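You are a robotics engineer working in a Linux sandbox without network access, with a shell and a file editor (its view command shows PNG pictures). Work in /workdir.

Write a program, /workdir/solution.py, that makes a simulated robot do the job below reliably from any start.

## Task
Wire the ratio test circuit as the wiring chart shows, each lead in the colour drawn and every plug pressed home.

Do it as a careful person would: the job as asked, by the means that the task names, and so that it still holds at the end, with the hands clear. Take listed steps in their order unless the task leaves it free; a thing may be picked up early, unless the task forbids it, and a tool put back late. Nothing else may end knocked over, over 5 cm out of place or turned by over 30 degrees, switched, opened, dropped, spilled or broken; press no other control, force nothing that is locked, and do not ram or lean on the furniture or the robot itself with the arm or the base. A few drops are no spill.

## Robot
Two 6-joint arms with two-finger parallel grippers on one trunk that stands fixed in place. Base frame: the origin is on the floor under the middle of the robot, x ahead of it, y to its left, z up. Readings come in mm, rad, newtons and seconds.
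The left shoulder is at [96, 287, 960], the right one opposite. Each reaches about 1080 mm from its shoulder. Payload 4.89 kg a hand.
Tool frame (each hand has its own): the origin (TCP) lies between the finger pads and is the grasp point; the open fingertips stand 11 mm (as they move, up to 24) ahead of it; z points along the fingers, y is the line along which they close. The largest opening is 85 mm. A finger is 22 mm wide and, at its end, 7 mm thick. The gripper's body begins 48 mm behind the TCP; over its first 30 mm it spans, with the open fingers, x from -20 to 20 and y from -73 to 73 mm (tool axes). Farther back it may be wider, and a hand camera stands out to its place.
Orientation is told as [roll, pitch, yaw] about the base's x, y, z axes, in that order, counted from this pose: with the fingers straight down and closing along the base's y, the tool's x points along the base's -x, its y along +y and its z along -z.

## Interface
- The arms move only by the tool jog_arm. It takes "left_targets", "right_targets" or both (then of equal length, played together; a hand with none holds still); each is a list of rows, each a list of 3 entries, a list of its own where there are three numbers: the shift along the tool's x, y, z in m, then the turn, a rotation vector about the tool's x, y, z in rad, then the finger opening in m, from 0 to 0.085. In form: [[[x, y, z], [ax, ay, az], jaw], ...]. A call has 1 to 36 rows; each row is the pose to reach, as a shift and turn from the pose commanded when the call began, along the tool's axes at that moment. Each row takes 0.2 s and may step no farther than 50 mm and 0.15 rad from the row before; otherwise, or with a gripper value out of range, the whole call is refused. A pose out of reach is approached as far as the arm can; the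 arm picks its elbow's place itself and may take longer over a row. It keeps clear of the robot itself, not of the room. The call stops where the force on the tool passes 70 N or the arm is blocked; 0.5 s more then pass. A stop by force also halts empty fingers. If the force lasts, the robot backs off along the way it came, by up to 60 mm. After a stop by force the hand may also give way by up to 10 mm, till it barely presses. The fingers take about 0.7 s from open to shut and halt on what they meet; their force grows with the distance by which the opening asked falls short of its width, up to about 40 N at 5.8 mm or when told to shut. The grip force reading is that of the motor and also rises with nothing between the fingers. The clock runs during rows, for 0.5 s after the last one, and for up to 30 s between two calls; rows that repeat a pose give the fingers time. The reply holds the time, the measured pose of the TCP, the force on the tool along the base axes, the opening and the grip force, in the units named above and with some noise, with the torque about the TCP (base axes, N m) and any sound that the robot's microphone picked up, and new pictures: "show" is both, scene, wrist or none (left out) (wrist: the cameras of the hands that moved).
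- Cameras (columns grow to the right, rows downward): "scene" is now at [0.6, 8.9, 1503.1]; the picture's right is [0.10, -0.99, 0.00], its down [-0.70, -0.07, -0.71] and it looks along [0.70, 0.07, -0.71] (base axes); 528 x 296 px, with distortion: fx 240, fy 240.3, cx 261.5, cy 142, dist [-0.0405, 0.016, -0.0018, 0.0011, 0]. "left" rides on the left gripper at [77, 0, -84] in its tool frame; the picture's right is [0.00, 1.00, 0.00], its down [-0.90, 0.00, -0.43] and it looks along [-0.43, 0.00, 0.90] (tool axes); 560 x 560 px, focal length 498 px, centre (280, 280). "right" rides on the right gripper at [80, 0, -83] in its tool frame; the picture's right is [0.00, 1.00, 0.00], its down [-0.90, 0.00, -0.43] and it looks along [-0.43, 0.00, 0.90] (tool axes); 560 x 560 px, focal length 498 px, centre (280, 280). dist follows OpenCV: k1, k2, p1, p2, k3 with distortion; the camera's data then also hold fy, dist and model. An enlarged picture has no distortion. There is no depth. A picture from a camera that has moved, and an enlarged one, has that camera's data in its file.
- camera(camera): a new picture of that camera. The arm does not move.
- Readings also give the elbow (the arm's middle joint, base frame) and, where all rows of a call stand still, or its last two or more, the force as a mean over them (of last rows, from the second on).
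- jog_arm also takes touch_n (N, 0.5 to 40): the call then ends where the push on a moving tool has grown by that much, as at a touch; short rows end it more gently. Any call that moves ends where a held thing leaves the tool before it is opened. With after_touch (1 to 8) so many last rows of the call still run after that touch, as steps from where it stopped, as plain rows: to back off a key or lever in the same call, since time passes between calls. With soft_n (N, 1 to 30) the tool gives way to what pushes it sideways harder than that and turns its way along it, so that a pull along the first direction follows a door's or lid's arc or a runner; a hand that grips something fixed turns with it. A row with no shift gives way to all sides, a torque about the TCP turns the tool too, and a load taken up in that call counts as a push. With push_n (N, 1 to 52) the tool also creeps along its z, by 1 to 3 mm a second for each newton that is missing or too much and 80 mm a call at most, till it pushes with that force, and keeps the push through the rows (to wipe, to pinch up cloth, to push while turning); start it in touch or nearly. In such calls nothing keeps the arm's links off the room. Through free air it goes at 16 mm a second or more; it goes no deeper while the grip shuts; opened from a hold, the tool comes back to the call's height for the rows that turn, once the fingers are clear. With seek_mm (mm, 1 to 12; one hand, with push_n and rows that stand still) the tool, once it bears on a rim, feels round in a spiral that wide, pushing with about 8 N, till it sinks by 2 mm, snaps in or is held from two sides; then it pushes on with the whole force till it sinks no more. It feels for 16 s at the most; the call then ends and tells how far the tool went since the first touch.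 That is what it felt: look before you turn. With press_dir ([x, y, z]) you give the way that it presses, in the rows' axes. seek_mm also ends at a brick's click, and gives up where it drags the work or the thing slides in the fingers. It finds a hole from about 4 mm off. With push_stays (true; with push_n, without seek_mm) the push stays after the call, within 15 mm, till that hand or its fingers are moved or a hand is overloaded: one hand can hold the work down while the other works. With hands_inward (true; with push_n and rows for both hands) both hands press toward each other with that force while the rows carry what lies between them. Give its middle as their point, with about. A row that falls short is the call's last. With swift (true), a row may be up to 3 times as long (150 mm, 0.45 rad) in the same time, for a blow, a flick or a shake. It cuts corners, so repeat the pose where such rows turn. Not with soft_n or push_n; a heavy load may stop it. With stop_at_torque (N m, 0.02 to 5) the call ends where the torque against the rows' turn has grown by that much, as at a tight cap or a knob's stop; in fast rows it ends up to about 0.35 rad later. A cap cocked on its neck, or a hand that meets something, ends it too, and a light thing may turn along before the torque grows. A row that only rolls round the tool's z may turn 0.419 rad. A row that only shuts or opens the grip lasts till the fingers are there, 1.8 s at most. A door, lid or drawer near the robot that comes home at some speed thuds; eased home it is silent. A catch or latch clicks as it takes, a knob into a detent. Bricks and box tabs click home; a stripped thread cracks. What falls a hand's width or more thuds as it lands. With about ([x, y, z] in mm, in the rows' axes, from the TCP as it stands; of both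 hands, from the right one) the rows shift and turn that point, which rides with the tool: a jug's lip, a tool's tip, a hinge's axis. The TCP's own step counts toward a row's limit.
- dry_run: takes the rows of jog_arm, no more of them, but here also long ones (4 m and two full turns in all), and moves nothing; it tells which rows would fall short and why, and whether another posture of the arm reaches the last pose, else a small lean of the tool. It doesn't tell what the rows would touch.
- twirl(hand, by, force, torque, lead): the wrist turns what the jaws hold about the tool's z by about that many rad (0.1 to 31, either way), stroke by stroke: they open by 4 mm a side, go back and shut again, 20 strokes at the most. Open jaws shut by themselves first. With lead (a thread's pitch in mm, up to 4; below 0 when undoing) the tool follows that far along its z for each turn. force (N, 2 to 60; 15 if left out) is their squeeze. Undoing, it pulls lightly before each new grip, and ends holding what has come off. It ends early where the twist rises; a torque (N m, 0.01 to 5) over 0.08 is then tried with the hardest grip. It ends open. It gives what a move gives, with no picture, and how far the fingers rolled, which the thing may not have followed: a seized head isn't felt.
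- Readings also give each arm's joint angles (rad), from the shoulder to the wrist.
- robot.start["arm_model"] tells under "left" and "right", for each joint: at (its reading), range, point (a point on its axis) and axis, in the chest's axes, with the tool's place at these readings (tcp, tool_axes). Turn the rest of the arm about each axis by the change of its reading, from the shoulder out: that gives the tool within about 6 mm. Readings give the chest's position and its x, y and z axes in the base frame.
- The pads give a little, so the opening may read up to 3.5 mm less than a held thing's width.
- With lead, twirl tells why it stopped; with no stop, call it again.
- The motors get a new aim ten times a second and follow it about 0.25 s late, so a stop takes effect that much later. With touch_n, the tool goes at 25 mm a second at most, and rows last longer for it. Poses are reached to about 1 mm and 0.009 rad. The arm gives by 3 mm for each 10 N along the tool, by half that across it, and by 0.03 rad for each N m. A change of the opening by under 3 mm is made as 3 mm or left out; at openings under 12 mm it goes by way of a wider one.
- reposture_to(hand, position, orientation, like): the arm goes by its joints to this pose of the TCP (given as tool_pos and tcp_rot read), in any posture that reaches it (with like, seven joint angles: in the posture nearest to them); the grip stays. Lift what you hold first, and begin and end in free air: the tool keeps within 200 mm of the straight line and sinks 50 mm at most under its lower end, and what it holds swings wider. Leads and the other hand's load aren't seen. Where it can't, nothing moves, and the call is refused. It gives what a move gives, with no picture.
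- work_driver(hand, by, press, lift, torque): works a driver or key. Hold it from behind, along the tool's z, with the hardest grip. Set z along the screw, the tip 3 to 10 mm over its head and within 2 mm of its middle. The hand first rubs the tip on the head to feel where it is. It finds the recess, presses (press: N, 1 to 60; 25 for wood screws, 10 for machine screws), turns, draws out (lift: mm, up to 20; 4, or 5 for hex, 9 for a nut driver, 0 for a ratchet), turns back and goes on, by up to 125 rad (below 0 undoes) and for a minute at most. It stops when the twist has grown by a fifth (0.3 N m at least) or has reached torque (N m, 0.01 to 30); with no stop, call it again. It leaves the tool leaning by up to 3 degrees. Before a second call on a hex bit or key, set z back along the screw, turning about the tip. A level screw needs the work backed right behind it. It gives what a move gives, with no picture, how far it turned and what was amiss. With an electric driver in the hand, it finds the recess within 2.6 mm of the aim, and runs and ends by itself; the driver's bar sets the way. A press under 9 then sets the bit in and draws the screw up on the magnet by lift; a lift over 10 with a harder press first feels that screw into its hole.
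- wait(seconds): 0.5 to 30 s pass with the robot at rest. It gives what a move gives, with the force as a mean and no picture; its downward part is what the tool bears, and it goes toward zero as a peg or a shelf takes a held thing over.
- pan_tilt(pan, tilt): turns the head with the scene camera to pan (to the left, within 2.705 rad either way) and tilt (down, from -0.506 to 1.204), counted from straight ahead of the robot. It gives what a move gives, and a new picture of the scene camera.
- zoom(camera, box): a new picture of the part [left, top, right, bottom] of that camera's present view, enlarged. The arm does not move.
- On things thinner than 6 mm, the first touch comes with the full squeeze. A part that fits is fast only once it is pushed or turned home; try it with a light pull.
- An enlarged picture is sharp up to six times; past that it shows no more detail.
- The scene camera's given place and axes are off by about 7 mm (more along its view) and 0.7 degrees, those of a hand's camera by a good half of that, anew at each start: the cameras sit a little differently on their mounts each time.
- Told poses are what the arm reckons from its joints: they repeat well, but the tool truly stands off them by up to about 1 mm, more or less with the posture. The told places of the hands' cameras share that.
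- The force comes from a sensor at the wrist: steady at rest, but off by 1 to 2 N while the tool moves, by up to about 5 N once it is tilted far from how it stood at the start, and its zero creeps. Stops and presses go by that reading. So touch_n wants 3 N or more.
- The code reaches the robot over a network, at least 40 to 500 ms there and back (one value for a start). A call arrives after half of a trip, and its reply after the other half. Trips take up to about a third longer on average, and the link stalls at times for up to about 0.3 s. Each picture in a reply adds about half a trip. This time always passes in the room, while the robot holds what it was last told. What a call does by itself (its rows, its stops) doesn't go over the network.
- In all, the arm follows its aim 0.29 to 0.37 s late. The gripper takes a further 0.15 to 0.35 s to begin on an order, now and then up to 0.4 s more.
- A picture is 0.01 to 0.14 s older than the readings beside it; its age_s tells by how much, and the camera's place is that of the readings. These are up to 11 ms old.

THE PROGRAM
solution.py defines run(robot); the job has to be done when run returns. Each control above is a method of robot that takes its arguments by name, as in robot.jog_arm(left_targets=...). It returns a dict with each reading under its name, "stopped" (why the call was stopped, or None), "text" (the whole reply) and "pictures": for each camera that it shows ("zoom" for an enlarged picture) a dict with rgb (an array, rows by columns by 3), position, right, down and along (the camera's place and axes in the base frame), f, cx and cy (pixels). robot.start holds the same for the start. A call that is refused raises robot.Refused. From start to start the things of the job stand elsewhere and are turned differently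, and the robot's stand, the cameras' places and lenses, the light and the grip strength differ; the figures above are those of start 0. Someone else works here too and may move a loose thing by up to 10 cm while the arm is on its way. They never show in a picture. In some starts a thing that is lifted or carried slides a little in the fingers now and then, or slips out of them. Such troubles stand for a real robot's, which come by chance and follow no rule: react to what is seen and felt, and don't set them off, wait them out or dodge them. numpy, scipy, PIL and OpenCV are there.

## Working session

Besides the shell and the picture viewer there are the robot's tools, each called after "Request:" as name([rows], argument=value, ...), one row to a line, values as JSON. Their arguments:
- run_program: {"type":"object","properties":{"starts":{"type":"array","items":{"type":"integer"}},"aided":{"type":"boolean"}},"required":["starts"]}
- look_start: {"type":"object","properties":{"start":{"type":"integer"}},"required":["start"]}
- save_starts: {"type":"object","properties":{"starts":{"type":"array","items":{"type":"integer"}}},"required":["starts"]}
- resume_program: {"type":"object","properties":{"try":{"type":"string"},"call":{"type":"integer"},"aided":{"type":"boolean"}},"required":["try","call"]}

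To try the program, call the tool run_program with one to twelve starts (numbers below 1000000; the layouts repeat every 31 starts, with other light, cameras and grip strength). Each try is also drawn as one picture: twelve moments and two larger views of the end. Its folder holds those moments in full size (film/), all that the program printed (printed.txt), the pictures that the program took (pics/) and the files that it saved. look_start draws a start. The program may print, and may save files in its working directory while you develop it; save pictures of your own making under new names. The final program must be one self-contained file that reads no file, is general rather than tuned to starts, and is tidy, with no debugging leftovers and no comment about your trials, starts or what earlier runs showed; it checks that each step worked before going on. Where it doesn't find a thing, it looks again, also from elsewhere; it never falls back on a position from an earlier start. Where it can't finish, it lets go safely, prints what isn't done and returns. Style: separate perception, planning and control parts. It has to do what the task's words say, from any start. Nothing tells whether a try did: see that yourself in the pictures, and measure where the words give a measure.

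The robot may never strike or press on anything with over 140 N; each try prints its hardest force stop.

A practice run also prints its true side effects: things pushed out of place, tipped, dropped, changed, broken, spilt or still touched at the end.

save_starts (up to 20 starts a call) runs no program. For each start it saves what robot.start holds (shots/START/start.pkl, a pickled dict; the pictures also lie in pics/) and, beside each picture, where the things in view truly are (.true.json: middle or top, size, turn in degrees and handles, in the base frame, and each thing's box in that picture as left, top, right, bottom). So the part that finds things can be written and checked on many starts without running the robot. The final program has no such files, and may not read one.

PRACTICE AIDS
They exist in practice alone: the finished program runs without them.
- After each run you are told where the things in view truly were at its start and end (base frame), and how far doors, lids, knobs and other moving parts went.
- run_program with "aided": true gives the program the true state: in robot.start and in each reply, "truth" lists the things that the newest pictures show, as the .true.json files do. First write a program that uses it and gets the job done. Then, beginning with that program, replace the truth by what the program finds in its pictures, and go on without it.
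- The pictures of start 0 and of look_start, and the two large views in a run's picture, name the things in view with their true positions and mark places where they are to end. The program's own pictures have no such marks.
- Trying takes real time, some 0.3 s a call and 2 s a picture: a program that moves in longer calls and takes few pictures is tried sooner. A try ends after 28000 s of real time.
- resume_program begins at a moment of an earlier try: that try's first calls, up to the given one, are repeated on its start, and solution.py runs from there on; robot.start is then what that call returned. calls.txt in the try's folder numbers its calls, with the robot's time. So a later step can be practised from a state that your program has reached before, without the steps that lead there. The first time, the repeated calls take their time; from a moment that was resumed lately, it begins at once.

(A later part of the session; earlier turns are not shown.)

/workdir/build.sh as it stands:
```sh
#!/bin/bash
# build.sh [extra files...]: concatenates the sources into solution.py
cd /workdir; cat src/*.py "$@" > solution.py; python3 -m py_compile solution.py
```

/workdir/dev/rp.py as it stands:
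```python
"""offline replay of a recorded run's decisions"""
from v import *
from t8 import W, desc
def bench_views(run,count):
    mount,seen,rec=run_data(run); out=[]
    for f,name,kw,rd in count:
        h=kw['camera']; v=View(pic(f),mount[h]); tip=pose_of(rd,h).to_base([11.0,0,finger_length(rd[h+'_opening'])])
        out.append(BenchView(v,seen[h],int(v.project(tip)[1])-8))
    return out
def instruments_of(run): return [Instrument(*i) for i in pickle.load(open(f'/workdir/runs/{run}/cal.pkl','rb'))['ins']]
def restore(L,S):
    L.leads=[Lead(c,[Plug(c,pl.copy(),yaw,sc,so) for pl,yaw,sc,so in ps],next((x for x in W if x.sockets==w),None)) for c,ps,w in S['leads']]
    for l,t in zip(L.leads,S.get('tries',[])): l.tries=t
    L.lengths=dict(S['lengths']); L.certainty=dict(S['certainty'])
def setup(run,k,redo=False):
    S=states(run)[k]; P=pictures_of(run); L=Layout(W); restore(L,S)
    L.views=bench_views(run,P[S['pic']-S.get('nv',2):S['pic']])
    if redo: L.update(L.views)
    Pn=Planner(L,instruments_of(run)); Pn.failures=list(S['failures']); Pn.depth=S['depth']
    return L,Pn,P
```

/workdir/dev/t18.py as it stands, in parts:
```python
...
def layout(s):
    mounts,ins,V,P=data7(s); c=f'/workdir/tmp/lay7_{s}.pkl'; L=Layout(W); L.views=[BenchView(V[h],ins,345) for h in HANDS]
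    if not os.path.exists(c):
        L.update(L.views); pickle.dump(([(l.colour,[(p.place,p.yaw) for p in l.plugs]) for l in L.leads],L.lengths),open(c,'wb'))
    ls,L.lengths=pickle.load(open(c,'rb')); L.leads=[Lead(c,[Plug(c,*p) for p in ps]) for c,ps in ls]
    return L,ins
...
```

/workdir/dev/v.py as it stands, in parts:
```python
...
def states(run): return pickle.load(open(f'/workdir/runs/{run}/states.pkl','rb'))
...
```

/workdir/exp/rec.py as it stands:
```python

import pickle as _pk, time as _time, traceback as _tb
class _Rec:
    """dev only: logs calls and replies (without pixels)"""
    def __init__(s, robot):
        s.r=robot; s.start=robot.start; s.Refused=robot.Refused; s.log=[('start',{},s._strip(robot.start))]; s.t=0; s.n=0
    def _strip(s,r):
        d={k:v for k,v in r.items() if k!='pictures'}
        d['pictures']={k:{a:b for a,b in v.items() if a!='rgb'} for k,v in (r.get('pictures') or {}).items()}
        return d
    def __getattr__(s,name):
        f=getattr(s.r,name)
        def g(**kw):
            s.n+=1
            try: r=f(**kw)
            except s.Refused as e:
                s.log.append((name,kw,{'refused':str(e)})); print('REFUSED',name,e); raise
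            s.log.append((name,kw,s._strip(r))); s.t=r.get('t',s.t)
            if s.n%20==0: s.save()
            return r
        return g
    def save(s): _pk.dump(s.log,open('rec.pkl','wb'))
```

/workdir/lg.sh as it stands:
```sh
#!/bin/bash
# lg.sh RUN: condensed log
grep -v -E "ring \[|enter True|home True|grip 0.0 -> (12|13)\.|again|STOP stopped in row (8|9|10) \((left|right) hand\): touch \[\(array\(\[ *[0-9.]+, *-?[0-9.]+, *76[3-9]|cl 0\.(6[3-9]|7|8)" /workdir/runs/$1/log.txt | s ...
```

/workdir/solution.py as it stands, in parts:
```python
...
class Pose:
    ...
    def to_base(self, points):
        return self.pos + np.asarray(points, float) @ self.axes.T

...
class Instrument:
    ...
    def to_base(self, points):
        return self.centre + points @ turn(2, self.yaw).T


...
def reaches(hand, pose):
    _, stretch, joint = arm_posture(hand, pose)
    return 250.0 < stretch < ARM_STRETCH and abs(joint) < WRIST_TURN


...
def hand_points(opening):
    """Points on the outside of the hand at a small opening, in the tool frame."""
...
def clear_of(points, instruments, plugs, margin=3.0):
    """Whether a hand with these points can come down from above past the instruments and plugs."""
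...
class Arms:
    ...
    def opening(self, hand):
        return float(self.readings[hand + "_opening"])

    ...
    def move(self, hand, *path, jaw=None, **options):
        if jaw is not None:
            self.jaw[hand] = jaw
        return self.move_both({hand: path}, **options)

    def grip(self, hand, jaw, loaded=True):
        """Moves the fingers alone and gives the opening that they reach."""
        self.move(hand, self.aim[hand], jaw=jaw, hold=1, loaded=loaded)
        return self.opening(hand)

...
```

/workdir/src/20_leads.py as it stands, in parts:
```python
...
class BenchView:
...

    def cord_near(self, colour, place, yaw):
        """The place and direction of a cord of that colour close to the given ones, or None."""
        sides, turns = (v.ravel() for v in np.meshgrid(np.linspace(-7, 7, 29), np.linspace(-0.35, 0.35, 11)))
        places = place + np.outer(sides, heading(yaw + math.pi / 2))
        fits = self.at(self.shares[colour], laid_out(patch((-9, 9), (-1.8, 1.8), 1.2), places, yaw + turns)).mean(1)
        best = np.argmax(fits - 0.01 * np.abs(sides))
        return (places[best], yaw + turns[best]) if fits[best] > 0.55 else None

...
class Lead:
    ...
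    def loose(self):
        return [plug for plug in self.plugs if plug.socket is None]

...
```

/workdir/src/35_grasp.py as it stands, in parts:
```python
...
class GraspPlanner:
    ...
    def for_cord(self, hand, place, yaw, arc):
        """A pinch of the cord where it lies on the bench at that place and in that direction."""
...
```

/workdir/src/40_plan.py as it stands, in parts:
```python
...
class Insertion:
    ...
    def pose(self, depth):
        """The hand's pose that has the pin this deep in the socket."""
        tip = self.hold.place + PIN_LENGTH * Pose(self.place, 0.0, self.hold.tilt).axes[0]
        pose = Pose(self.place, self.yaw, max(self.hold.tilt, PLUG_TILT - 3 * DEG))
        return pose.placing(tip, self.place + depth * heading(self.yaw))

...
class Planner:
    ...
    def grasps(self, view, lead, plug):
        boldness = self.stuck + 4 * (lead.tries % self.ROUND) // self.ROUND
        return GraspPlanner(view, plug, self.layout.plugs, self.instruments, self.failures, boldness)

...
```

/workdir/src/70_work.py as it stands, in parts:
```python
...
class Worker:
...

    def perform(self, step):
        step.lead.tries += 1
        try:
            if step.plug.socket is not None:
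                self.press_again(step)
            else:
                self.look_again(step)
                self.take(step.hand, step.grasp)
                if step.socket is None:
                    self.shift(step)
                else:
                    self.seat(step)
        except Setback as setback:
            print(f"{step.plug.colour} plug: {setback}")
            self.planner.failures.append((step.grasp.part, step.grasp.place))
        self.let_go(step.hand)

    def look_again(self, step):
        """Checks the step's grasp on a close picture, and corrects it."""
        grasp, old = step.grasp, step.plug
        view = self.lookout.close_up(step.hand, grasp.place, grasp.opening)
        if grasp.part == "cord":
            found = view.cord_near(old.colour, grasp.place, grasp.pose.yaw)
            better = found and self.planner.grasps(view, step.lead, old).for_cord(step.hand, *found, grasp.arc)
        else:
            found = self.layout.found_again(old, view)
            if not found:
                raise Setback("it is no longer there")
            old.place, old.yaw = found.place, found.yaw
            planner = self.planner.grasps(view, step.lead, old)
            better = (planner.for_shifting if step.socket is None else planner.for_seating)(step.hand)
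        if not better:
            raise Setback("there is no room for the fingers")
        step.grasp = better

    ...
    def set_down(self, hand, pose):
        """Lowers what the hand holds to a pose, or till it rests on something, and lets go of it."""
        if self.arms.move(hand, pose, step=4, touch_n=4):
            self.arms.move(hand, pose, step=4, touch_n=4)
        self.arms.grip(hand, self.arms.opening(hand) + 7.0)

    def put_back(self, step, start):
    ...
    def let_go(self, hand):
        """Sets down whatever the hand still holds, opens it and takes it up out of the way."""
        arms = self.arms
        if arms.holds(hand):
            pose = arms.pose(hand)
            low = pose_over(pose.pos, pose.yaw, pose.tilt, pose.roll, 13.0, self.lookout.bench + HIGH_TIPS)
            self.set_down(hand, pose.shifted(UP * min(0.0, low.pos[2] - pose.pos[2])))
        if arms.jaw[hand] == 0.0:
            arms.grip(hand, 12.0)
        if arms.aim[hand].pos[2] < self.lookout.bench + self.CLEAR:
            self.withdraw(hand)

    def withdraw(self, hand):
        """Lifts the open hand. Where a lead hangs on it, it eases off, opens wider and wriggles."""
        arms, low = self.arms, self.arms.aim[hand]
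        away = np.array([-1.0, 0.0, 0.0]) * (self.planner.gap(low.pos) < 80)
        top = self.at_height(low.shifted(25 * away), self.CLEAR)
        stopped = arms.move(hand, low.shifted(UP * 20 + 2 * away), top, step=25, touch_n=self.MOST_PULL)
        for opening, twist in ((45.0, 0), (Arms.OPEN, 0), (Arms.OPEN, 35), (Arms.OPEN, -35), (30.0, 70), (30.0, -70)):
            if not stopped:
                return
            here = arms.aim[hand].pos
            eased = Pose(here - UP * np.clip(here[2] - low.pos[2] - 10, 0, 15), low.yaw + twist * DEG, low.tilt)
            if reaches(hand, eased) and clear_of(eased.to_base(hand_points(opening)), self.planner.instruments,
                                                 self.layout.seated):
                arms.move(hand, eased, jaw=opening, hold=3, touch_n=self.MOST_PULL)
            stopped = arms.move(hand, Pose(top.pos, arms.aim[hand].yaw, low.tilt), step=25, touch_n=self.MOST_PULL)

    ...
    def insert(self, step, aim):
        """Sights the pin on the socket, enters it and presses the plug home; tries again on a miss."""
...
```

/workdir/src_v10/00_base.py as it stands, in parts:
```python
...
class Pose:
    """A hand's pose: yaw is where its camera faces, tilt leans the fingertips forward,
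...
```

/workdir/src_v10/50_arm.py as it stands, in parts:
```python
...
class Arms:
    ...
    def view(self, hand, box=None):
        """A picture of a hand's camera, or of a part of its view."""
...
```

```bash
cd /workdir/dev && python3 v.py 012_start11 -c 2 -z 1.0 s12 p72 p108 && cp ../tmp/v.png ../tmp/v1.png; cat t13.py
```

```text
from rp import *
import time
run=sys.argv[1]
for k in map(int,sys.argv[2:]):
    t=time.time(); L,Pn,P=setup(run,k,True); t1=time.time()
    print(k,desc(Pn.next_step()),f'{t1-t:.1f} {time.time()-t1:.1f}',{k:round(v) for k,v in L.certainty.items()})
```

View /workdir/tmp/v1.png

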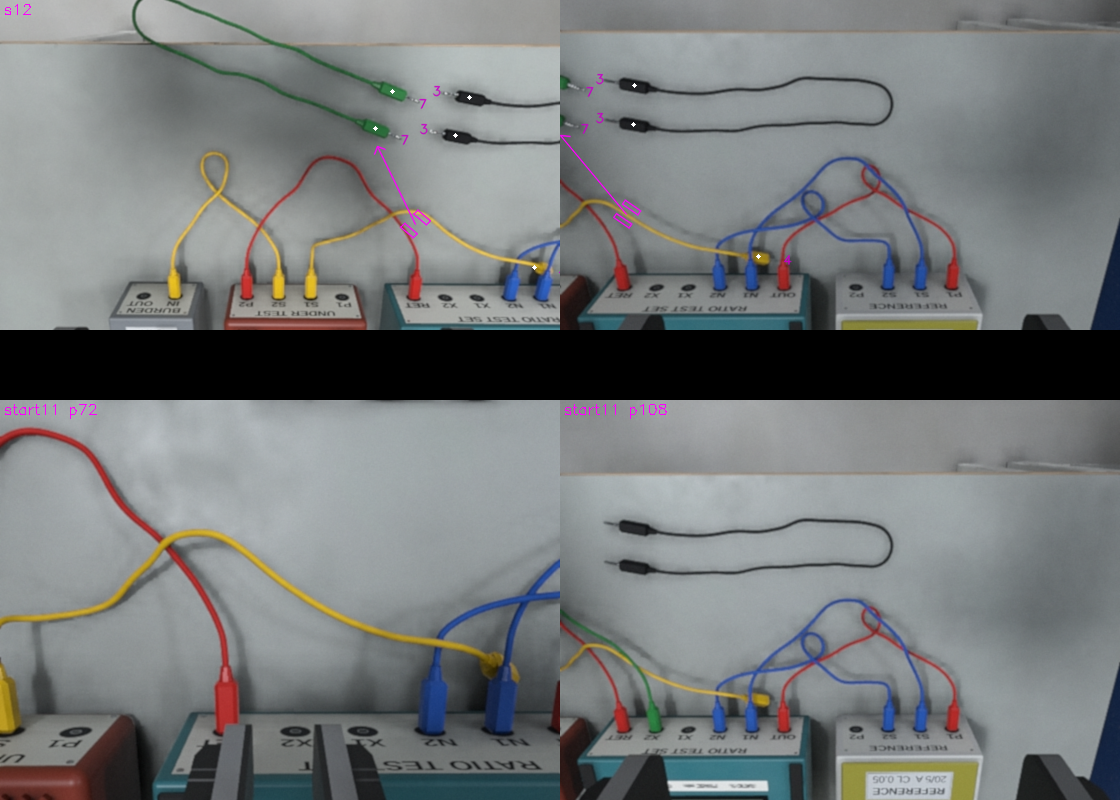

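```bash
cd /workdir && cp -r src src_v11 && python3 - <<'E'
import sys; sys.path.insert(0,'dev')
import re
p='src/20_leads.py'; s=open(p).read()
s=s.replace('''    def cord_near(self, colour, place, yaw):
        """The place and direction of a cord of that colour close to the given ones, or None."""
        sides, turns = (v.ravel() for v in np.meshgrid(np.linspace(-7, 7, 29), np.linspace(-0.35, 0.35, 11)))
''','''    def cord_near(self, colour, place, yaw, within=7.0):
        """The place and direction of a cord of that colour close to the given ones, or None."""
        sides, turns = (v.ravel() for v in np.meshgrid(np.arange(-within, within + 0.1, 0.5), np.linspace(-0.35, 0.35, 11)))
''')
open(p,'w').write(s)
p='src/70_work.py'; s=open(p).read()
s=s.replace('''            found = view.cord_near(old.colour, grasp.place, grasp.pose.yaw)
''','''            # A cord that arches off the bench seems to lie elsewhere from straight above.
            found = (view.cord_near(old.colour, grasp.place, grasp.pose.yaw)
                     or view.cord_near(old.colour, grasp.place, grasp.pose.yaw, 22.0))
''')
open(p,'w').write(s)
E
./build.sh; cat dev/rp.py; cat dev/load.py
```

```text
"""offline replay of a recorded run's decisions"""
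from v import *
from t8 import W, desc
def bench_views(run,count):
    mount,seen,rec=run_data(run); out=[]
    for f,name,kw,rd in count:
        h=kw['camera']; v=View(pic(f),mount[h]); tip=pose_of(rd,h).to_base([11.0,0,finger_length(rd[h+'_opening'])])
        out.append(BenchView(v,seen[h],int(v.project(tip)[1])-8))
    return out
def instruments_of(run): return [Instrument(*i) for i in pickle.load(open(f'/workdir/runs/{run}/cal.pkl','rb'))['ins']]
def restore(L,S):
    L.leads=[Lead(c,[Plug(c,pl.copy(),yaw,sc,so) for pl,yaw,sc,so in ps],next((x for x in W if x.sockets==w),None)) for c,ps,w in S['leads']]
    for l,t in zip(L.leads,S.get('tries',[])): l.tries=t
    L.lengths=dict(S['lengths']); L.certainty=dict(S['certainty'])
def setup(run,k,redo=False):
    S=states(run)[k]; P=pictures_of(run); L=Layout(W); restore(L,S)
    L.views=bench_views(run,P[S['pic']-S.get('nv',2):S['pic']])
    if redo: L.update(L.views)
    Pn=Planner(L,instruments_of(run)); Pn.failures=list(S['failures']); Pn.depth=S['depth']
    return L,Pn,P
"""dev helpers: load sources and recorded runs"""
import glob, json, os, pickle, sys
import numpy as np, cv2
from PIL import Image
np.set_printoptions(precision=2,suppress=True,linewidth=200)
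for f in sorted(glob.glob('/workdir/src/*.py')):
    exec(compile(open(f).read(),f,'exec'),globals())
def pic(path):
    d=json.load(open(path[:-4]+'.json')); d['rgb']=np.array(Image.open(path).convert('RGB')); return d
def pics(run): return sorted(glob.glob(f'/workdir/runs/{run}/pics/*.png'))
def taken(run): return [f for f in pics(run) if not os.path.basename(f).startswith('000_')]
def save(name,rgb): Image.fromarray(np.clip(rgb,0,255).astype(np.uint8)).save('/workdir/tmp/'+name)
def tile(ims,cols):
    h=max(i.shape[0] for i in ims); w=max(i.shape[1] for i in ims); rows=(len(ims)+cols-1)//cols
    W=np.zeros((rows*h,cols*w,3),np.uint8)
    for k,i in enumerate(ims):
        if i.ndim==2: i=np.dstack([i]*3)
        W[k//cols*h:k//cols*h+i.shape[0],k%cols*w:k%cols*w+i.shape[1]]=np.clip(i,0,255)
    return W
def data7(s):
    c=f'/workdir/tmp/cal7_{s}.pkl'; P=pics(f'007_start{s}')
    if not os.path.exists(c):
        V={h:[View(pic(p)) for p in P[3:-3] if h in p] for h in HANDS}
        ins=group_sockets(np.vstack([rough_sockets(V[h][0]) for h in HANDS]))
        out={}
        for h in HANDS:
            m,I,e,n=calibrate(V[h],ins,np.zeros(6)); out[h]=(m,[(i.centre,i.yaw,i.count) for i in I],n)
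        pickle.dump(out,open(c,'wb'))
    out=pickle.load(open(c,'rb'))
    mounts={h:out[h][0] for h in HANDS}
    ins=[Instrument(*out['left' if k<2 else 'right'][1][k]) for k in range(4)]
    return mounts,ins,{'left':View(pic(P[-3]),mounts['left']),'right':View(pic(P[-2]),mounts['right'])},P
RGB={'red':(255,0,0),'yellow':(255,255,0),'green':(0,255,0),'blue':(0,100,255),'black':(255,255,255)}
def share_image(B): return np.clip(sum(B.shares[c][...,None]*np.array(RGB[c]) for c in RGB),0,255).astype(np.uint8)
def draw_plug(im,view,p,z=1.0,col=(255,0,255),text=True):
    c=view.project(p.point(np.array([0,0,-32,-32.]),np.array([-6.5,6.5,6.5,-6.5])))*z+(z-1)/2
    cv2.polylines(im,[np.round(c*16).astype(np.int32)],True,col,1,cv2.LINE_AA,4)
    a=np.round(view.project(p.point(np.array([0,18.])))*z+(z-1)/2).astype(int)
    cv2.line(im,tuple(a[0]),tuple(a[1]),col,1,cv2.LINE_AA)
    if text: cv2.putText(im,f'{p.score*100:.0f}',tuple(a[1]),0,0.4,(0,0,0),1,cv2.LINE_AA)
def draw_path(im,view,pts,z=1.0,col=(255,255,255)):
    cv2.polylines(im,[np.round((view.project(pts)*z+(z-1)/2)*16).astype(np.int32)],False,col,1,cv2.LINE_AA,4)
def run_data(run):
    d=f'/workdir/runs/{run}'; cal=pickle.load(open(d+'/cal.pkl','rb'))
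    return cal['mount'],{h:[Instrument(*i) for i in cal['seen'][h]] for h in HANDS},pickle.load(open(d+'/rec.pkl','rb'))
def pictures_of(run):
    """(file, call name, kwargs, latest readings) for each picture taken by a call"""
    rec=pickle.load(open(f'/workdir/runs/{run}/rec.pkl','rb')); files=taken(run); out=[]; rd=dict(rec[0][2])
    for name,kw,r in rec[1:]:
        rd={**rd,**r}
        for k in r.get('pictures',{}): out.append((files[len(out)],name,kw,rd))
    return out
def pose_of(rd,h):
    return Pose.from_axes(rd[h+'_tool_pos'],Rotation.from_euler('xyz',rd[h+'_tcp_rot']).as_matrix()@TOOL_DOWN)
def draw_hold(im,view,pose,hold,oe=False):
    ax=Pose(hold.place,0.0,hold.tilt).axes
    E=np.vstack([plug_edges(oe)[0],[[(0,2,0),(18,2,0)],[(0,-2,0),(18,-2,0)],[(18,-2,0),(18,2,0)]]])
    px=view.project(pose.to_base(hold.place+E@ax))
    for a,b in np.round(px*16).astype(int): cv2.line(im,tuple(a),tuple(b),(255,0,255),1,cv2.LINE_AA,4)
```

```bash
cd /workdir/dev && cat > t20.py <<'E'
from rp import *
run=sys.argv[1]
for k in map(int,sys.argv[2:]):
    L,Pn,P=setup(run,k); S=states(run)[k]; st=S['step']
    view=bench_views(run,P[S['pic']:S['pic']+1])[0]
    pose=Pose(*st['pose'])
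    lead=next(l for l in L.leads if l.colour=='yellow' and l.loose); plug=lead.loose[0]
    a=view.cord_near('yellow',st['place'],pose.yaw); b=view.cord_near('yellow',st['place'],pose.yaw,22.0)
    f=a or b
    g=f and Pn.grasps(view,lead,plug).for_cord(st['hand'],*f,150.)
    print(k,st['place'],a,b,g and (g.cost,g.opening))
E
python3 t20.py 012_start11 11 12 13 14 15 17 19 22 23
```

```text
11 [799.26  37.83 742.87] None (array([784.82,  47.72, 742.87]), np.float64(0.9698966328953302)) (np.float64(1.4698966328953302), 16.0)
12 [781.25  13.3  742.87] None (array([766.81,  24.85, 742.87]), np.float64(0.8962052977217674)) (np.float64(1.3962052977217674), 16.0)
13 [787.82  21.32 742.87] None (array([773.63,  33.2 , 742.87]), np.float64(0.8737166941154122)) (np.float64(1.3737166941154122), 16.0)
14 [774.24   5.49 742.87] None (array([759.66,  16.05, 742.87]), np.float64(0.9437166941154143)) (np.float64(1.4437166941154143), 16.0)
15 [780.96  13.62 742.87] None (array([766.51,  25.17, 742.87]), np.float64(0.8962052977217674)) (np.float64(1.3962052977217674), 16.0)
17 [792.85  28.9  742.87] None (array([778.94,  39.52, 742.87]), np.float64(0.9187166941154112)) (np.float64(1.4187166941154112), 16.0)
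19 [768.33  -3.69 742.87] None (array([752.91,   5.6 , 742.87]), np.float64(1.378716694115408)) (np.float64(1.8787166941154076), 16.0)
22 [784.28  10.77 742.87] None (array([771.33,  23.27, 742.87]), np.float64(0.8037166941154146)) (np.float64(7.541269895631605), 12.0)
23 [784.44  12.03 742.87] None (array([772.44,  24.07, 742.87]), np.float64(0.7837166941154101)) (np.float64(8.243538776634942), 12.0)
```

```bash
cd /workdir && python3 dev/mkresume.py 012_start11 11 && ./build.sh exp/rec.py exp/resume.py exp/wrap.py && sed -n 242,249p runs/012_start11/calls.txt
```

```text
call 247
242 616.1 s jog_arm
243 617.7 s jog_arm
244 623.3 s jog_arm
245 626.0 s jog_arm
246 626.1 s camera
247 626.5 s camera
248 631.5 s jog_arm
249 631.7 s camera
```

Request:
resume_program(try="012_start11", call=245)

```text
start 11: the program ran to its end; ended at 935 s after 118 calls; force stops 0; side effects: none; picture: runs/013_start11/film.png
truly, at the start (base frame, mm): red patch lead middle [747.0, 372.0, 744.0]; red test plug middle [834.0, 287.0, 747.0], turned -146.0 degrees; red test plug middle [798.0, 261.0, 747.0], turned -145.0 degrees; black patch lead middle [649.0, 209.0, 743.0]; black test plug middle [667.0, 36.0, 746.0], turned 170.0 degrees; black test plug middle [623.0, 44.0, 746.0], turned 170.0 degrees; red patch lead middle [736.0, -280.0, 743.0]; red test plug middle [691.0, -167.0, 746.0], turned 11.0 degrees; red test plug middle [734.0, -159.0, 746.0], turned 11.0 degrees; blue patch lead middle [810.0, 48.0, 743.0]; blue test plug middle [826.0, -73.0, 746.0], turned 173.0 degrees; blue test plug middle [782.0, -68.0, 746.0], turned 173.0 degrees; blue patch lead middle [766.0, 333.0, 755.0]; blue test plug middle [751.0, 212.0, 746.0],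 turned 115.0 degrees; blue test plug middle [681.0, 248.0, 746.0], turned -109.0 degrees; yellow patch lead middle [835.0, -268.0, 743.0]
truly, at the end (base frame, mm): red patch lead middle [771.0, 316.0, 762.0]; red test plug middle [858.0, 210.0, 780.0], turned -90.0 degrees; red test plug middle [857.0, 420.0, 780.0], turned -90.0 degrees; black patch lead middle [750.0, 110.0, 763.0]; black test plug middle [858.0, -80.0, 780.0], turned -90.0 degrees; black test plug middle [858.0, 300.0, 780.0], turned -90.0 degrees; red patch lead middle [754.0, -96.0, 761.0]; red test plug middle [858.0, 10.0, 780.0], turned -90.0 degrees; blue patch lead middle [787.0, 237.0, 769.0]; blue test plug middle [857.0, 340.0, 780.0], turned -90.0 degrees; blue test plug middle [858.0, 130.0, 780.0], turned -90.0 degrees; blue patch lead middle [757.0, 280.0, 769.0]; blue test plug middle [858.0, 170.0, 780.0], turned 148.0 degrees; blue test plug middle [858.0, 380.0, 780.0], turned -90.0 degrees; yellow patch lead middle [756.0, -230.0, 761.0]; yellow test plug middle [858.0, -290.0, 780.0], turned -90.0 degrees
6 steps 0 remarks; []
```

```bash
cd /workdir && ./lg.sh 013_start11 | cut -c1-170; cat src/10_camera.py src/15_chart.py src/25_held.py
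```

```text
[3 p2] STEP 0 yellow@[839. 173.] left shift [-87. -50.] tw 0 cost 23.6 [cord c1.4 x-184 arc150 o16 t4 y50 z25 sl57] 0.5s try 0 n 11 16 {}
[8 p3] STOP row 9 (left hand): touch [(([765.5, 23. , 764.7]), ([-0.2, 0.8, 0.5]), 15.9)]
[10 p3] grip 0.0 -> 3.2
[15 p3] STOP row 6 (left hand): touch [(([678.1, -28. , 879.3]), ([ 0.8, 0.4, -0.1]), 10.4)]
[20 p5] STEP 1 yellow@[746. 56.] left sock 7 cost 0.0 [body c0.0 x-18 o24 t10 y43 z27] 0.0s try 1 n 11 16 {}
[35 p7] >> yellow IN 8
[39 p9] STEP 2 green@[619. -33.] right sock 15 cost 0.6 [body c0.0 x-18 o24 t10 y69 z27] 0.1s try 0 n 12 16 {}
[54 p11] >> green IN 16
[58 p13] STEP 3 green@[654. -72.] right sock 8 cost 0.0 [body c0.0 x-18 o24 t10 y51 z27] 0.0s try 0 n 13 16 {}
[73 p15] >> green IN 9
[77 p17] STEP 4 black@[625. 52.] left sock 3 cost 0.7 [body c0.0 x-18 o24 t10 y-100 z27] 0.0s try 0 n 14 16 {}
[93 p19] >> black IN 4
[97 p21] STEP 5 black@[667. 47.] right sock 10 cost 0.0 [body c0.0 x-18 o24 t10 y-92 z27] 0.0s try 0 n 15 16 {}
[113 p23] >> black IN 11
[118 p25] END
# ======================================================================================
# Perception: cameras and sockets
# ======================================================================================

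class View:
    """A picture with its camera; mount corrects the camera's told place (mm) and axes (rad)."""

    def __init__(self, picture, mount=None):
        self.rgb = np.ascontiguousarray(picture["rgb"])
        self.f, self.centre = float(picture["f"]), np.array([picture["cx"], picture["cy"]], float)
        self.told_pos = np.array(picture["position"], float)
        axes = np.column_stack([picture[k] for k in ("right", "down", "along")])
        self.told_axes = Rotation.from_matrix(axes).as_matrix()
        self.set_mount(np.zeros(6) if mount is None else mount)

    def set_mount(self, mount):
        self.pos = self.told_pos + self.told_axes @ mount[:3]
        self.axes = self.told_axes @ Rotation.from_rotvec(mount[3:]).as_matrix()

    def project(self, points):
        q = (np.asarray(points, float) - self.pos) @ self.axes
        return q[..., :2] / np.maximum(q[..., 2:], 1.0) * self.f + self.centre

    def rays(self, pixels):
        q = (np.asarray(pixels, float) - self.centre) / self.f
        return np.concatenate([q, np.ones_like(q[..., :1])], -1) @ self.axes.T

    def on_plane(self, pixels, point, normal=UP):
        rays = self.rays(pixels)
        return self.pos + rays * (((point - self.pos) @ normal) / (rays @ normal))[..., None]

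    def scale(self, point):
        """Pixels per mm at a place."""
        return self.f / ((point - self.pos) @ self.axes[:, 2])

    def shows(self, pixels, margin=0):
        size = np.array(self.rgb.shape[1::-1]) - 1
        return np.all((pixels >= margin) & (pixels <= size - margin), -1)


def sample(image, pixels, outside=0):
    """Values of an image at an array (rows x columns x 2) of sub-pixel places."""
    pixels = np.asarray(pixels, np.float32)
    return cv2.remap(image, pixels[..., 0], pixels[..., 1], cv2.INTER_LINEAR,
                     borderMode=cv2.BORDER_CONSTANT, borderValue=outside)


def brightness(rgb):
    return rgb.astype(np.float32).mean(2)


def disc_outline(grey, ellipse):
    """Refits a dark ellipse to where its edge is half as bright; None if it is no clean disc."""
    (u, v), (a, b), angle = ellipse
    t = np.linspace(0, 2 * math.pi, 48, endpoint=False)
    rim = np.column_stack([a / 2 * np.cos(t), b / 2 * np.sin(t)]) @ turn(2, angle * DEG)[:2, :2].T
    radii = np.linspace(0.6, 1.36, 39)
    profiles = sample(grey, (u, v) + rim[:, None] * radii[None, :, None])
    dark, light = np.median(profiles[:, :5]), np.median(profiles[:, -5:])
    over = profiles - (dark + light) / 2
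    first = np.argmax(over > 0, 1)
    rows = np.nonzero(first > 4)[0]
    if dark > 0.6 * light or len(rows) < 40:
        return None
    before, after = over[rows, first[rows] - 1], over[rows, first[rows]]
    edge = radii[first[rows]] - (radii[1] - radii[0]) * after / (after - before)
    clean = np.abs(edge - np.median(edge)) < 0.05 + 1.0 / a
    if clean.sum() < 40:
        return None
    return cv2.fitEllipse(((u, v) + rim[rows[clean]] * edge[clean, None]).astype(np.float32))


def find_discs(view, smallest=9, largest=70):
    """The sockets' dark discs in a picture, as rows of column, row and long diameter."""
    grey = cv2.GaussianBlur(brightness(view.rgb), (0, 0), 0.6)
    ground = cv2.morphologyEx(grey, cv2.MORPH_CLOSE, np.ones((largest, largest), np.uint8))
    discs = []
    for level in (0.5, 0.62):
        dark = (grey < level * ground).astype(np.uint8)
        for contour in cv2.findContours(dark, cv2.RETR_LIST, cv2.CHAIN_APPROX_NONE)[0]:
            if len(contour) < 2 * smallest:
                continue
            centre, (a, b), angle = cv2.fitEllipse(contour)
            if not (smallest <= b <= largest and a > 0.35 * b and view.shows(np.array(centre), 0.7 * b)):
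                continue
            if abs(cv2.contourArea(contour) / (math.pi * a * b / 4) - 1) > 0.08:
                continue
            if any(math.dist(centre, d[:2]) < d[2] / 2 for d in discs):
                continue
            fitted = disc_outline(grey, (centre, (a + 1, b + 1), angle))
            if fitted is not None:
                discs.append((*fitted[0], fitted[1][1]))
    return np.array(discs).reshape(-1, 3)


def rough_sockets(view):
    """Places of the sockets in one picture: their even spacing in a level row gives the range."""
    discs = find_discs(view)
    rays = view.rays(discs[:, :2])
    pairs = []
    for i, j in itertools.combinations(range(len(discs)), 2):
        if max(rays[i, 2], rays[j, 2]) > -0.2:
            continue
        drop = SOCKET_PITCH / np.linalg.norm(rays[i] / rays[i, 2] - rays[j] / rays[j, 2])
        sizes = discs[[i, j], 2] * drop / -rays[[i, j], 2] / view.f
        if np.all(np.abs(sizes / SOCKET_DISC - 1.04) < 0.2):
            pairs.append((i, j, drop))
    if len(pairs) < 2:
        return np.zeros((0, 3))
    drops = np.array([p[2] for p in pairs])
    usual = max(drops, key=lambda d: np.sum(np.abs(drops / d - 1) < 0.03))
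    pairs = [p for p in pairs if abs(p[2] / usual - 1) < 0.05]
    members = sorted({k for p in pairs for k in p[:2]})
    return view.on_plane(discs[members, :2], view.pos - UP * np.mean([p[2] for p in pairs]))


@dataclass
class Instrument:
    """A box with a level row of sockets on its front; yaw is the way that a plug goes in."""
    centre: np.ndarray
    yaw: float
    count: int

    def sockets(self):
        steps = (self.count - 1) / 2 - np.arange(self.count)
        return self.centre + np.outer(steps * SOCKET_PITCH, heading(self.yaw + math.pi / 2))

    def to_local(self, points):
        return (points - self.centre) @ turn(2, self.yaw)

    def to_base(self, points):
        return self.centre + points @ turn(2, self.yaw).T


def group_sockets(points):
    """The instruments, from left to right, that these socket places make up."""
    merged = []
    for p in sorted(points, key=lambda p: -p[1]):
        if merged and abs(np.mean(merged[-1], 0)[1] - p[1]) < SOCKET_PITCH / 2:
            merged[-1].append(p)
        else:
            merged.append([p])
    rows = []
    for p in (np.mean(m, 0) for m in merged):
        if rows and abs(rows[-1][-1][1] - p[1]) < 1.4 * SOCKET_PITCH:
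            rows[-1].append(p)
        else:
            rows.append([p])
    rows = [np.array(row) for row in rows if len(row) > 1]
    return [Instrument(row.mean(0), math.atan2(*(row[0] - row[-1])[1::-1]) - math.pi / 2, len(row))
            for row in rows]


def all_sockets(instruments):
    return np.vstack([instrument.sockets() for instrument in instruments])


def disc_centres(view, instruments):
    """Where the middles of the discs' outlines fall in a picture, with perspective."""
    t = np.arange(8) * math.pi / 4
    rim = SOCKET_DISC / 2 * np.column_stack([0 * t, np.cos(t), np.sin(t)])
    centres = []
    for instrument in instruments:
        sockets = instrument.sockets()
        mean = view.project(sockets[:, None] + rim @ turn(2, instrument.yaw).T).mean(1)
        centres.append(2 * mean - view.project(sockets))
    return np.vstack(centres)


def calibrate(views, instruments, mount):
    """Adjusts one hand's camera mount and the instruments' places together, so that they explain
    the discs in all views. Gives both, the error in pixels and how often each socket was seen."""
    found = [find_discs(view) for view in views]
    start = np.concatenate([mount] + [np.r_[i.centre, i.yaw] for i in instruments])
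    spread = np.r_[[6.0] * 3, [0.01] * 3, [10.0, 10.0, 10.0, 0.1] * len(instruments)]

    def unpack(x):
        for view in views:
            view.set_mount(x[:6])
        return [Instrument(p[:3], p[3], i.count) for p, i in zip(x[6:].reshape(-1, 4), instruments)]

    def match(x, reach):
        model, matches = unpack(x), []
        for view, discs in zip(views, found):
            gaps = np.linalg.norm(discs[:, None, :2] - disc_centres(view, model), axis=2)
            scales = np.maximum(view.scale(all_sockets(model)), 1e-6)
            nearest = gaps.argmin(1)
            good = ((gaps.min(1) < reach * scales[nearest])
                    & (np.abs(discs[:, 2] / scales[nearest] / SOCKET_DISC - 1.05) < 0.22))
            matches.append((nearest[good], discs[good, :2]))
        return matches

    def errors(x, matches):
        model = unpack(x)
        seen = [(disc_centres(view, model)[ids] - pixels).ravel()
                for view, (ids, pixels) in zip(views, matches)]
        level = np.diff([i.centre[2] for i in model])
        return np.concatenate(seen + [0.3 * level, 0.3 * (x - start) / spread])

    x = start
    for reach in (16.0, 4.0):
        matches = match(x, reach)
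        fit = least_squares(errors, x, args=(matches,), x_scale=spread, loss="soft_l1", f_scale=0.5)
        x = fit.x
    ids = np.concatenate([m[0] for m in matches])
    error = np.sqrt(np.mean(fit.fun[:2 * len(ids)] ** 2)) if len(ids) else math.inf
    return x[:6], unpack(x), error, np.bincount(ids, minlength=sum(i.count for i in instruments))


# ======================================================================================
# Perception: colours and the wiring chart
# ======================================================================================

# Hue and strength of each colour on a grey ground; black has neither.
HUES = {"red": (30 * DEG, 0.75), "yellow": (80 * DEG, 0.8), "green": (163 * DEG, 0.4), "blue": (250 * DEG, 0.6)}
COLOURS = (*HUES, "black")


def balanced(rgb, grey_pixels):
    """The picture with the colour cast taken out that these mostly grey pixels show."""
    white = np.median(grey_pixels.reshape(-1, 3), 0) + 1.0
    return rgb.astype(np.float32) / (white / white.mean()).astype(np.float32)


def chroma(rgb):
    red, green, blue = np.moveaxis(rgb, -1, 0)
    return (red - green) / math.sqrt(2) + 1j * (red + green - 2 * blue) / math.sqrt(6)


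def colour_shares(rgb, widest):
    """How much of each pixel every colour covers, for things up to so many pixels wide
    that lie on a grey ground in a balanced picture."""
    level, tint = rgb.mean(2), chroma(rgb)
    grey = np.where(np.abs(tint) < 0.15 * level + 4, cv2.GaussianBlur(level, (0, 0), 1.2), 0)
    ground = cv2.morphologyEx(grey, cv2.MORPH_CLOSE, np.ones((widest, widest), np.uint8))
    ground = np.maximum(cv2.blur(ground, (widest // 2, widest // 2)), 30.0)
    tint = tint / ground
    off_hue = np.array([np.abs(wrap(np.angle(tint) - hue)) for hue, _ in HUES.values()])
    shares = {}
    for k, (colour, (_, strength)) in enumerate(HUES.items()):
        cover = np.maximum(np.abs(tint) / strength, np.abs(tint) / strength * ground / np.maximum(level, 0.5 * ground) * 0.7)
        shares[colour] = np.clip((cover - 0.15) / 0.6, 0, 1) * (off_hue.argmin(0) == k) * (off_hue[k] < 0.6)
    dark = np.clip((0.72 - level / ground) / 0.36, 0, 1)
    shares["black"] = dark * np.clip((0.17 - np.abs(tint)) / 0.08, 0, 1)
    return {colour: share.astype(np.float32) for colour, share in shares.items()}


@dataclass
class Wire:
    """A line of the chart: its colour and the two sockets, counted from the left."""
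    colour: str
    sockets: tuple


def ring_centres(grey, radius):
    """Middles of the small open circles in a picture."""
    t = np.arange(8) * math.pi / 4
    smooth = cv2.GaussianBlur(grey, (0, 0), radius / 6)
    rim = np.max([ndimage.shift(smooth, (0.9 * radius * math.sin(a), radius * math.cos(a)), order=1, mode="nearest")
                  for a in t], 0)
    contrast = (cv2.GaussianBlur(grey, (0, 0), radius / 4) - rim) / (smooth + 10)
    rows, columns = np.nonzero((contrast > 0.04) & (contrast == ndimage.maximum_filter(contrast, int(2 * radius))))
    return np.column_stack([columns, rows]).astype(float)


def terminal_row(rgb):
    """The chart's terminals from left to right: open circles in a line, grouped as the sockets are."""
    grey = brightness(rgb)
    gaps = np.zeros(sum(SOCKET_COUNTS) - 1, bool)
    gaps[np.cumsum(SOCKET_COUNTS)[:-1] - 1] = True
    for radius in (3.3, 2.8, 4.0, 4.8, 5.8, 7.0):
        rings = ring_centres(grey, radius)
        for a, b in itertools.permutations(rings[:400], 2):
            if not (40 * radius < b[0] - a[0] < 110 * radius and abs(b[1] - a[1]) < 0.3 * (b[0] - a[0])):
                continue
            along = unit(b - a)
            x, y = (rings - a) @ along, (rings - a) @ (-along[1], along[0])
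            on_line = (np.abs(y) < 0.5 * radius) & (x > -1) & (x < math.dist(a, b) + 1)
            if on_line.sum() < len(gaps) + 1:
                continue
            row = rings[on_line][np.argsort(x[on_line])]
            steps = np.diff(np.sort(x[on_line]))
            pitch = np.median(steps)
            paired = np.abs(steps / pitch - 1) < 0.22
            keep = np.r_[paired, False] | np.r_[False, paired]
            steps = np.linalg.norm(np.diff(row[keep], axis=0), axis=1) / pitch
            if len(steps) == len(gaps) and np.all((steps > 1.5) == gaps) and steps.min() > 0.75:
                return row[keep]
    return None


def read_chart(rgb):
    """The wires of the chart in a picture, or None. Each runs down from a terminal, across and up."""
    row = terminal_row(rgb)
    if row is None:
        return None
    pitch = np.median(np.linalg.norm(np.diff(row, axis=0), axis=1))
    along = unit(row[-1] - row[0])
    down = np.array([-along[1], along[0]])
    depths = np.arange(0.45, 8.0, 0.04) * pitch
    place = np.linspace(-1, 1, len(row))[:, None, None]

    def columns(lean, fan, side=0.0):
        ways = down + (lean + fan * place) * along
        return row[:, None] + side * pitch * along + depths[None, :, None] * ways

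    shares = colour_shares(balanced(rgb, sample(rgb, columns(0, 0, 0.5))), int(2 * pitch) | 1)
    ink = cv2.GaussianBlur(sum(shares.values()), (0, 0), pitch / 12)
    lean, fan = max(itertools.product(np.arange(-0.3, 0.3, 0.015), np.arange(-0.16, 0.06, 0.015)),
                    key=lambda p: sample(ink, columns(*p))[:, depths < 4 * pitch].sum())
    middle, left, right = ({colour: sample(share, columns(lean, fan, side)) for colour, share in shares.items()}
                           for side in (0.0, -0.5, 0.5))
    corners = []
    for k in range(len(row)):
        colour = max(COLOURS, key=lambda c: middle[c][k, depths < 1.0 * pitch].sum())
        full = np.percentile(middle[colour][k, depths < 1.0 * pitch], 70)
        sides = [ndimage.maximum_filter1d(s[colour][k], 9) for s in (left, right)]
        turning = (np.maximum(*sides) > 0.6 * full) & (np.minimum(*sides) < 0.3 * full) & (depths > 1.1 * pitch)
        turning = ndimage.binary_opening(turning, np.ones(8))
        if not turning.any():
            return None
        first = turning.argmax()
        corners.append((colour, depths[first] / pitch, sides[1][first] > sides[0][first]))
    wires, open_ends = [], []
    for k, (colour, depth, rightward) in enumerate(corners):
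        if rightward:
            open_ends.append(k)
            continue
        mates = [j for j in open_ends if corners[j][0] == colour and abs(corners[j][1] - depth) < 0.35]
        if len(mates) != 1:
            return None
        open_ends.remove(mates[0])
        wires.append(Wire(colour, (mates[0], k)))
    return None if open_ends else wires


# ======================================================================================
# Perception: the plug between the fingers, and the socket ahead of it
# ======================================================================================

@dataclass
class Hold:
    """How a plug sits in the hand: its front face in the tool frame, and the hand's tilt that levels it."""
    place: np.ndarray
    tilt: float
    clarity: float = 0.0


def plug_edges(on_edge):
    """The straight edges of a plug that its hand's camera sees from behind and above, with weights."""
    h, flat, back = BODY_HALF, BODY_HALF - CHAMFER, -BODY_LENGTH
    front, rear = -CHAMFER, back + CHAMFER
    if on_edge:
        h, flat, corner = np.array([h + flat, h - flat, 2 * flat]) / math.sqrt(2)
        half = [((rear, flat, h), (rear, h, flat), 0.8), ((back, 0, corner), (back, corner, 0), 0.7),
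                ((rear, h, -flat), (back, corner, 0), 0.7)]
    else:
        half = [((rear, 0, h), (rear, flat, h), 1.0), ((back, 0, flat), (back, flat, flat), 0.7),
                ((rear, flat, h), (back, flat, flat), 0.4), ((rear, h, -flat), (back, flat, -flat), 1.0)]
    half += [((front, 0, h), (front, flat, h), 1.5), ((front, flat, h), (front, h, flat), 1.2),
             ((rear, flat, h), (rear + 13, flat, h), 0.7), ((front - 13, flat, h), (front, flat, h), 0.7),
             ((rear, h, -flat), (rear, h, flat), 1.0),
             ((back - 3.5, RELIEF_RADII[0], 0), (-TAIL_END, RELIEF_RADII[1], 0), 0.6)]
    ends = np.array([edge[:2] for edge in half], float)
    return np.vstack([ends, ends * (1, -1, 1)]), np.tile([edge[2] for edge in half], 2)


def fit_hold(view, pose, expected, on_edge):
    """Fits the plug's edges to a picture of the hand that holds it, starting from the expected hold."""
    ends, weights = plug_edges(on_edge)
    image = np.sqrt(view.rgb.astype(np.float32) + 8)
    level = Pose(pose.pos, 0.0, expected.tilt).axes
    middle = expected.place @ level.T - (BODY_LENGTH / 2, 0, 0)
    ray = unit(middle - (view.pos - pose.pos) @ pose.axes @ level.T)
    ways = np.array([(-ray[2], 0, ray[0]), (ray[0], 0, ray[2]), (0, 1, 0)])
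    shares = np.linspace(0.15, 0.85, 6)[:, None]

    def in_tool(states, points):
        """A state is the shift across the line of sight, along it and sideways, the pitch and the skew."""
        turns = Rotation.from_euler("yz", states[:, 3:] * (-DEG, DEG)).as_matrix()
        moved = (points + (BODY_LENGTH / 2, 0, 0)) @ turns.transpose(0, 2, 1)
        return (moved + (middle + states[:, :3] @ ways)[:, None]) @ level

    def scores(states, smooth, reach):
        a, b = np.moveaxis(view.project(pose.to_base(in_tool(states, ends.reshape(-1, 3))))
                           .reshape(len(states), -1, 2, 1, 2), 2, 0)
        normal = (b - a)[..., ::-1] * (1, -1)
        normal *= reach / np.linalg.norm(normal, axis=-1, keepdims=True)
        points = a + shares * (b - a)
        one, other = (sample(smooth, (points + side * normal).reshape(len(states), -1, 2)) for side in (1, -1))
        contrast = np.linalg.norm((one - other).reshape(len(states), len(ends), -1, 3).mean(2), axis=2)
        return (contrast / (contrast + 1.0)) @ weights / weights.sum()

    coarse, fine = (cv2.GaussianBlur(image, (0, 0), sigma) for sigma in (1.8, 0.9))
    states = np.array(list(itertools.product(np.arange(-9, 9, 0.5), np.arange(-9, 10, 3), (-0.8, -0.27, 0.27, 0.8),
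                                             np.arange(-21, 22, 3), (0.0,))))
    values = scores(states, coarse, 3.0)
    steps = np.array(list(itertools.product((-1, 0, 1), repeat=5))) * (0.2, 1.2, 0.2, 1.2, 1.0)
    fits = []
    for _ in range(6):
        state = states[values.argmax()]
        values[np.all(np.abs(states - state) <= (0.6, 6, 2, 3, 1), 1)] = 0
        for size in (1, 1, 1, 0.5, 0.5, 0.5, 0.25, 0.25, 0.12):
            near = scores(state + size * steps, *((coarse, 2.0) if size == 1 else (fine, 1.3)))
            state = state + size * steps[near.argmax()]
        fits.append((near.max(), state))
    clarity, state = max(fits, key=lambda fit: fit[0])
    tip = in_tool(state[None], np.array([[PIN_LENGTH, 0, 0]]))[0, 0]
    tilt = expected.tilt - state[3] * DEG
    return Hold(tip - PIN_LENGTH * Pose(tip, 0.0, tilt).axes[0], tilt, clarity)


def find_ring(view, place, yaw, reach=5.0):
    """Where the bright ring round an empty socket's hole is, near a place on the panel; None if it isn't."""
    t = np.arange(24) * math.pi / 12
    frame = np.array([heading(yaw + math.pi / 2), UP])
    shifts = patch((-reach, reach), (-reach, reach), 0.15)
    grey = np.sqrt(cv2.GaussianBlur(brightness(view.rgb), (0, 0), 0.8) + 8)
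    inside, ring, outside = (sample(grey, view.project(
        place + (shifts[:, None] + radius * np.column_stack([np.cos(t), np.sin(t)])) @ frame))
        for radius in (SOCKET_RING - 1.0, SOCKET_RING, SOCKET_RING + 1.2))
    contrast = np.sort(ring - np.maximum(inside, outside), 1)[:, 2:-6].mean(1)
    return place + shifts[contrast.argmax()] @ frame if contrast.max() > 0.8 else None


def shows_colour(view, pose, hold, colour):
    """Whether the plug in the hand has that colour."""
    body = patch((-BODY_LENGTH - 6, -CHAMFER - 1), (-2.5, 2.5), 1.0)
    points = np.column_stack([body, np.where(body[:, 0] < -BODY_LENGTH, RELIEF_RADII[1], BODY_HALF - 1)])
    pixels = view.project(pose.to_base(hold.place + points @ Pose(hold.place, 0.0, hold.tilt).axes))
    rgb = sample(view.rgb.astype(np.float32), pixels[None])[0]
    tint = chroma(rgb).mean() / (rgb.mean() + 15)
    if abs(tint) < 0.19:
        return colour == "black"
    return colour == min(HUES, key=lambda c: abs(wrap(np.angle(tint) - HUES[c][0])))
```

```bash
cd /workdir && python3 - <<'E'
p='src/70_work.py'; s=open(p).read()
s=s.replace('''    def perform(self, step):
''','''    def has_room(self, pose, opening):
        return clear_of(pose.to_base(hand_points(opening)), self.planner.instruments, self.layout.seated)

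    def perform(self, step):
''')
s=s.replace('''        if self.arms.move(hand, pose, step=4, touch_n=4):
            self.arms.move(hand, pose, step=4, touch_n=4)
        self.arms.grip(hand, self.arms.opening(hand) + 7.0)
''','''        arms = self.arms
        if arms.move(hand, pose, step=4, touch_n=4):
            arms.move(hand, pose, step=4, touch_n=4)
        arms.grip(hand, max(arms.opening(hand) + 7.0, 22.0 if self.has_room(arms.aim[hand], 22.0) else 0.0))
''')
s=s.replace('''            if reaches(hand, eased) and clear_of(eased.to_base(hand_points(opening)), self.planner.instruments,
                                                 self.layout.seated):
''','''            if reaches(hand, eased) and self.has_room(eased, opening):
''')
open(p,'w').write(s)
E
./build.sh; awk 'length>120{print FILENAME": "FNR": "length}' src/*.py; python3 -m pyflakes solution.py 2>&1 | head; python3 - <<'E'
import ast,re
src=open('/workdir/solution.py').read(); t=ast.parse(src)
names=set()
for n in ast.walk(t):
    if isinstance(n,(ast.FunctionDef,ast.ClassDef)): names.add(n.name)
    if isinstance(n,ast.Name) and isinstance(n.ctx,ast.Store): names.add(n.id)
    if isinstance(n,ast.Attribute) and isinstance(n.ctx,ast.Store): names.add(n.attr)
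    if isinstance(n,ast.arg): names.add(n.arg)
    if isinstance(n,(ast.Import,ast.ImportFrom)):
        for a in n.names: names.add((a.asname or a.name).split('.')[0])
print([n for n in names if len(re.findall(r'\b'+re.escape(n)+r'\b',src))<2])
E
```

```text
src/15_chart.py: 32: 125
src/20_leads.py: 163: 124
src/20_leads.py: 285: 122
src/20_leads.py: 306: 125
src/20_leads.py: 307: 121
src/35_grasp.py: 91: 121
src/35_grasp.py: 171: 122
src/40_plan.py: 58: 123
src/40_plan.py: 146: 123
src/40_plan.py: 156: 129
src/40_plan.py: 171: 121
src/40_plan.py: 187: 123
src/40_plan.py: 215: 121
python3.13: No module named pyflakes
['__post_init__', 'csr_matrix', 'dijkstra', 'run']
```

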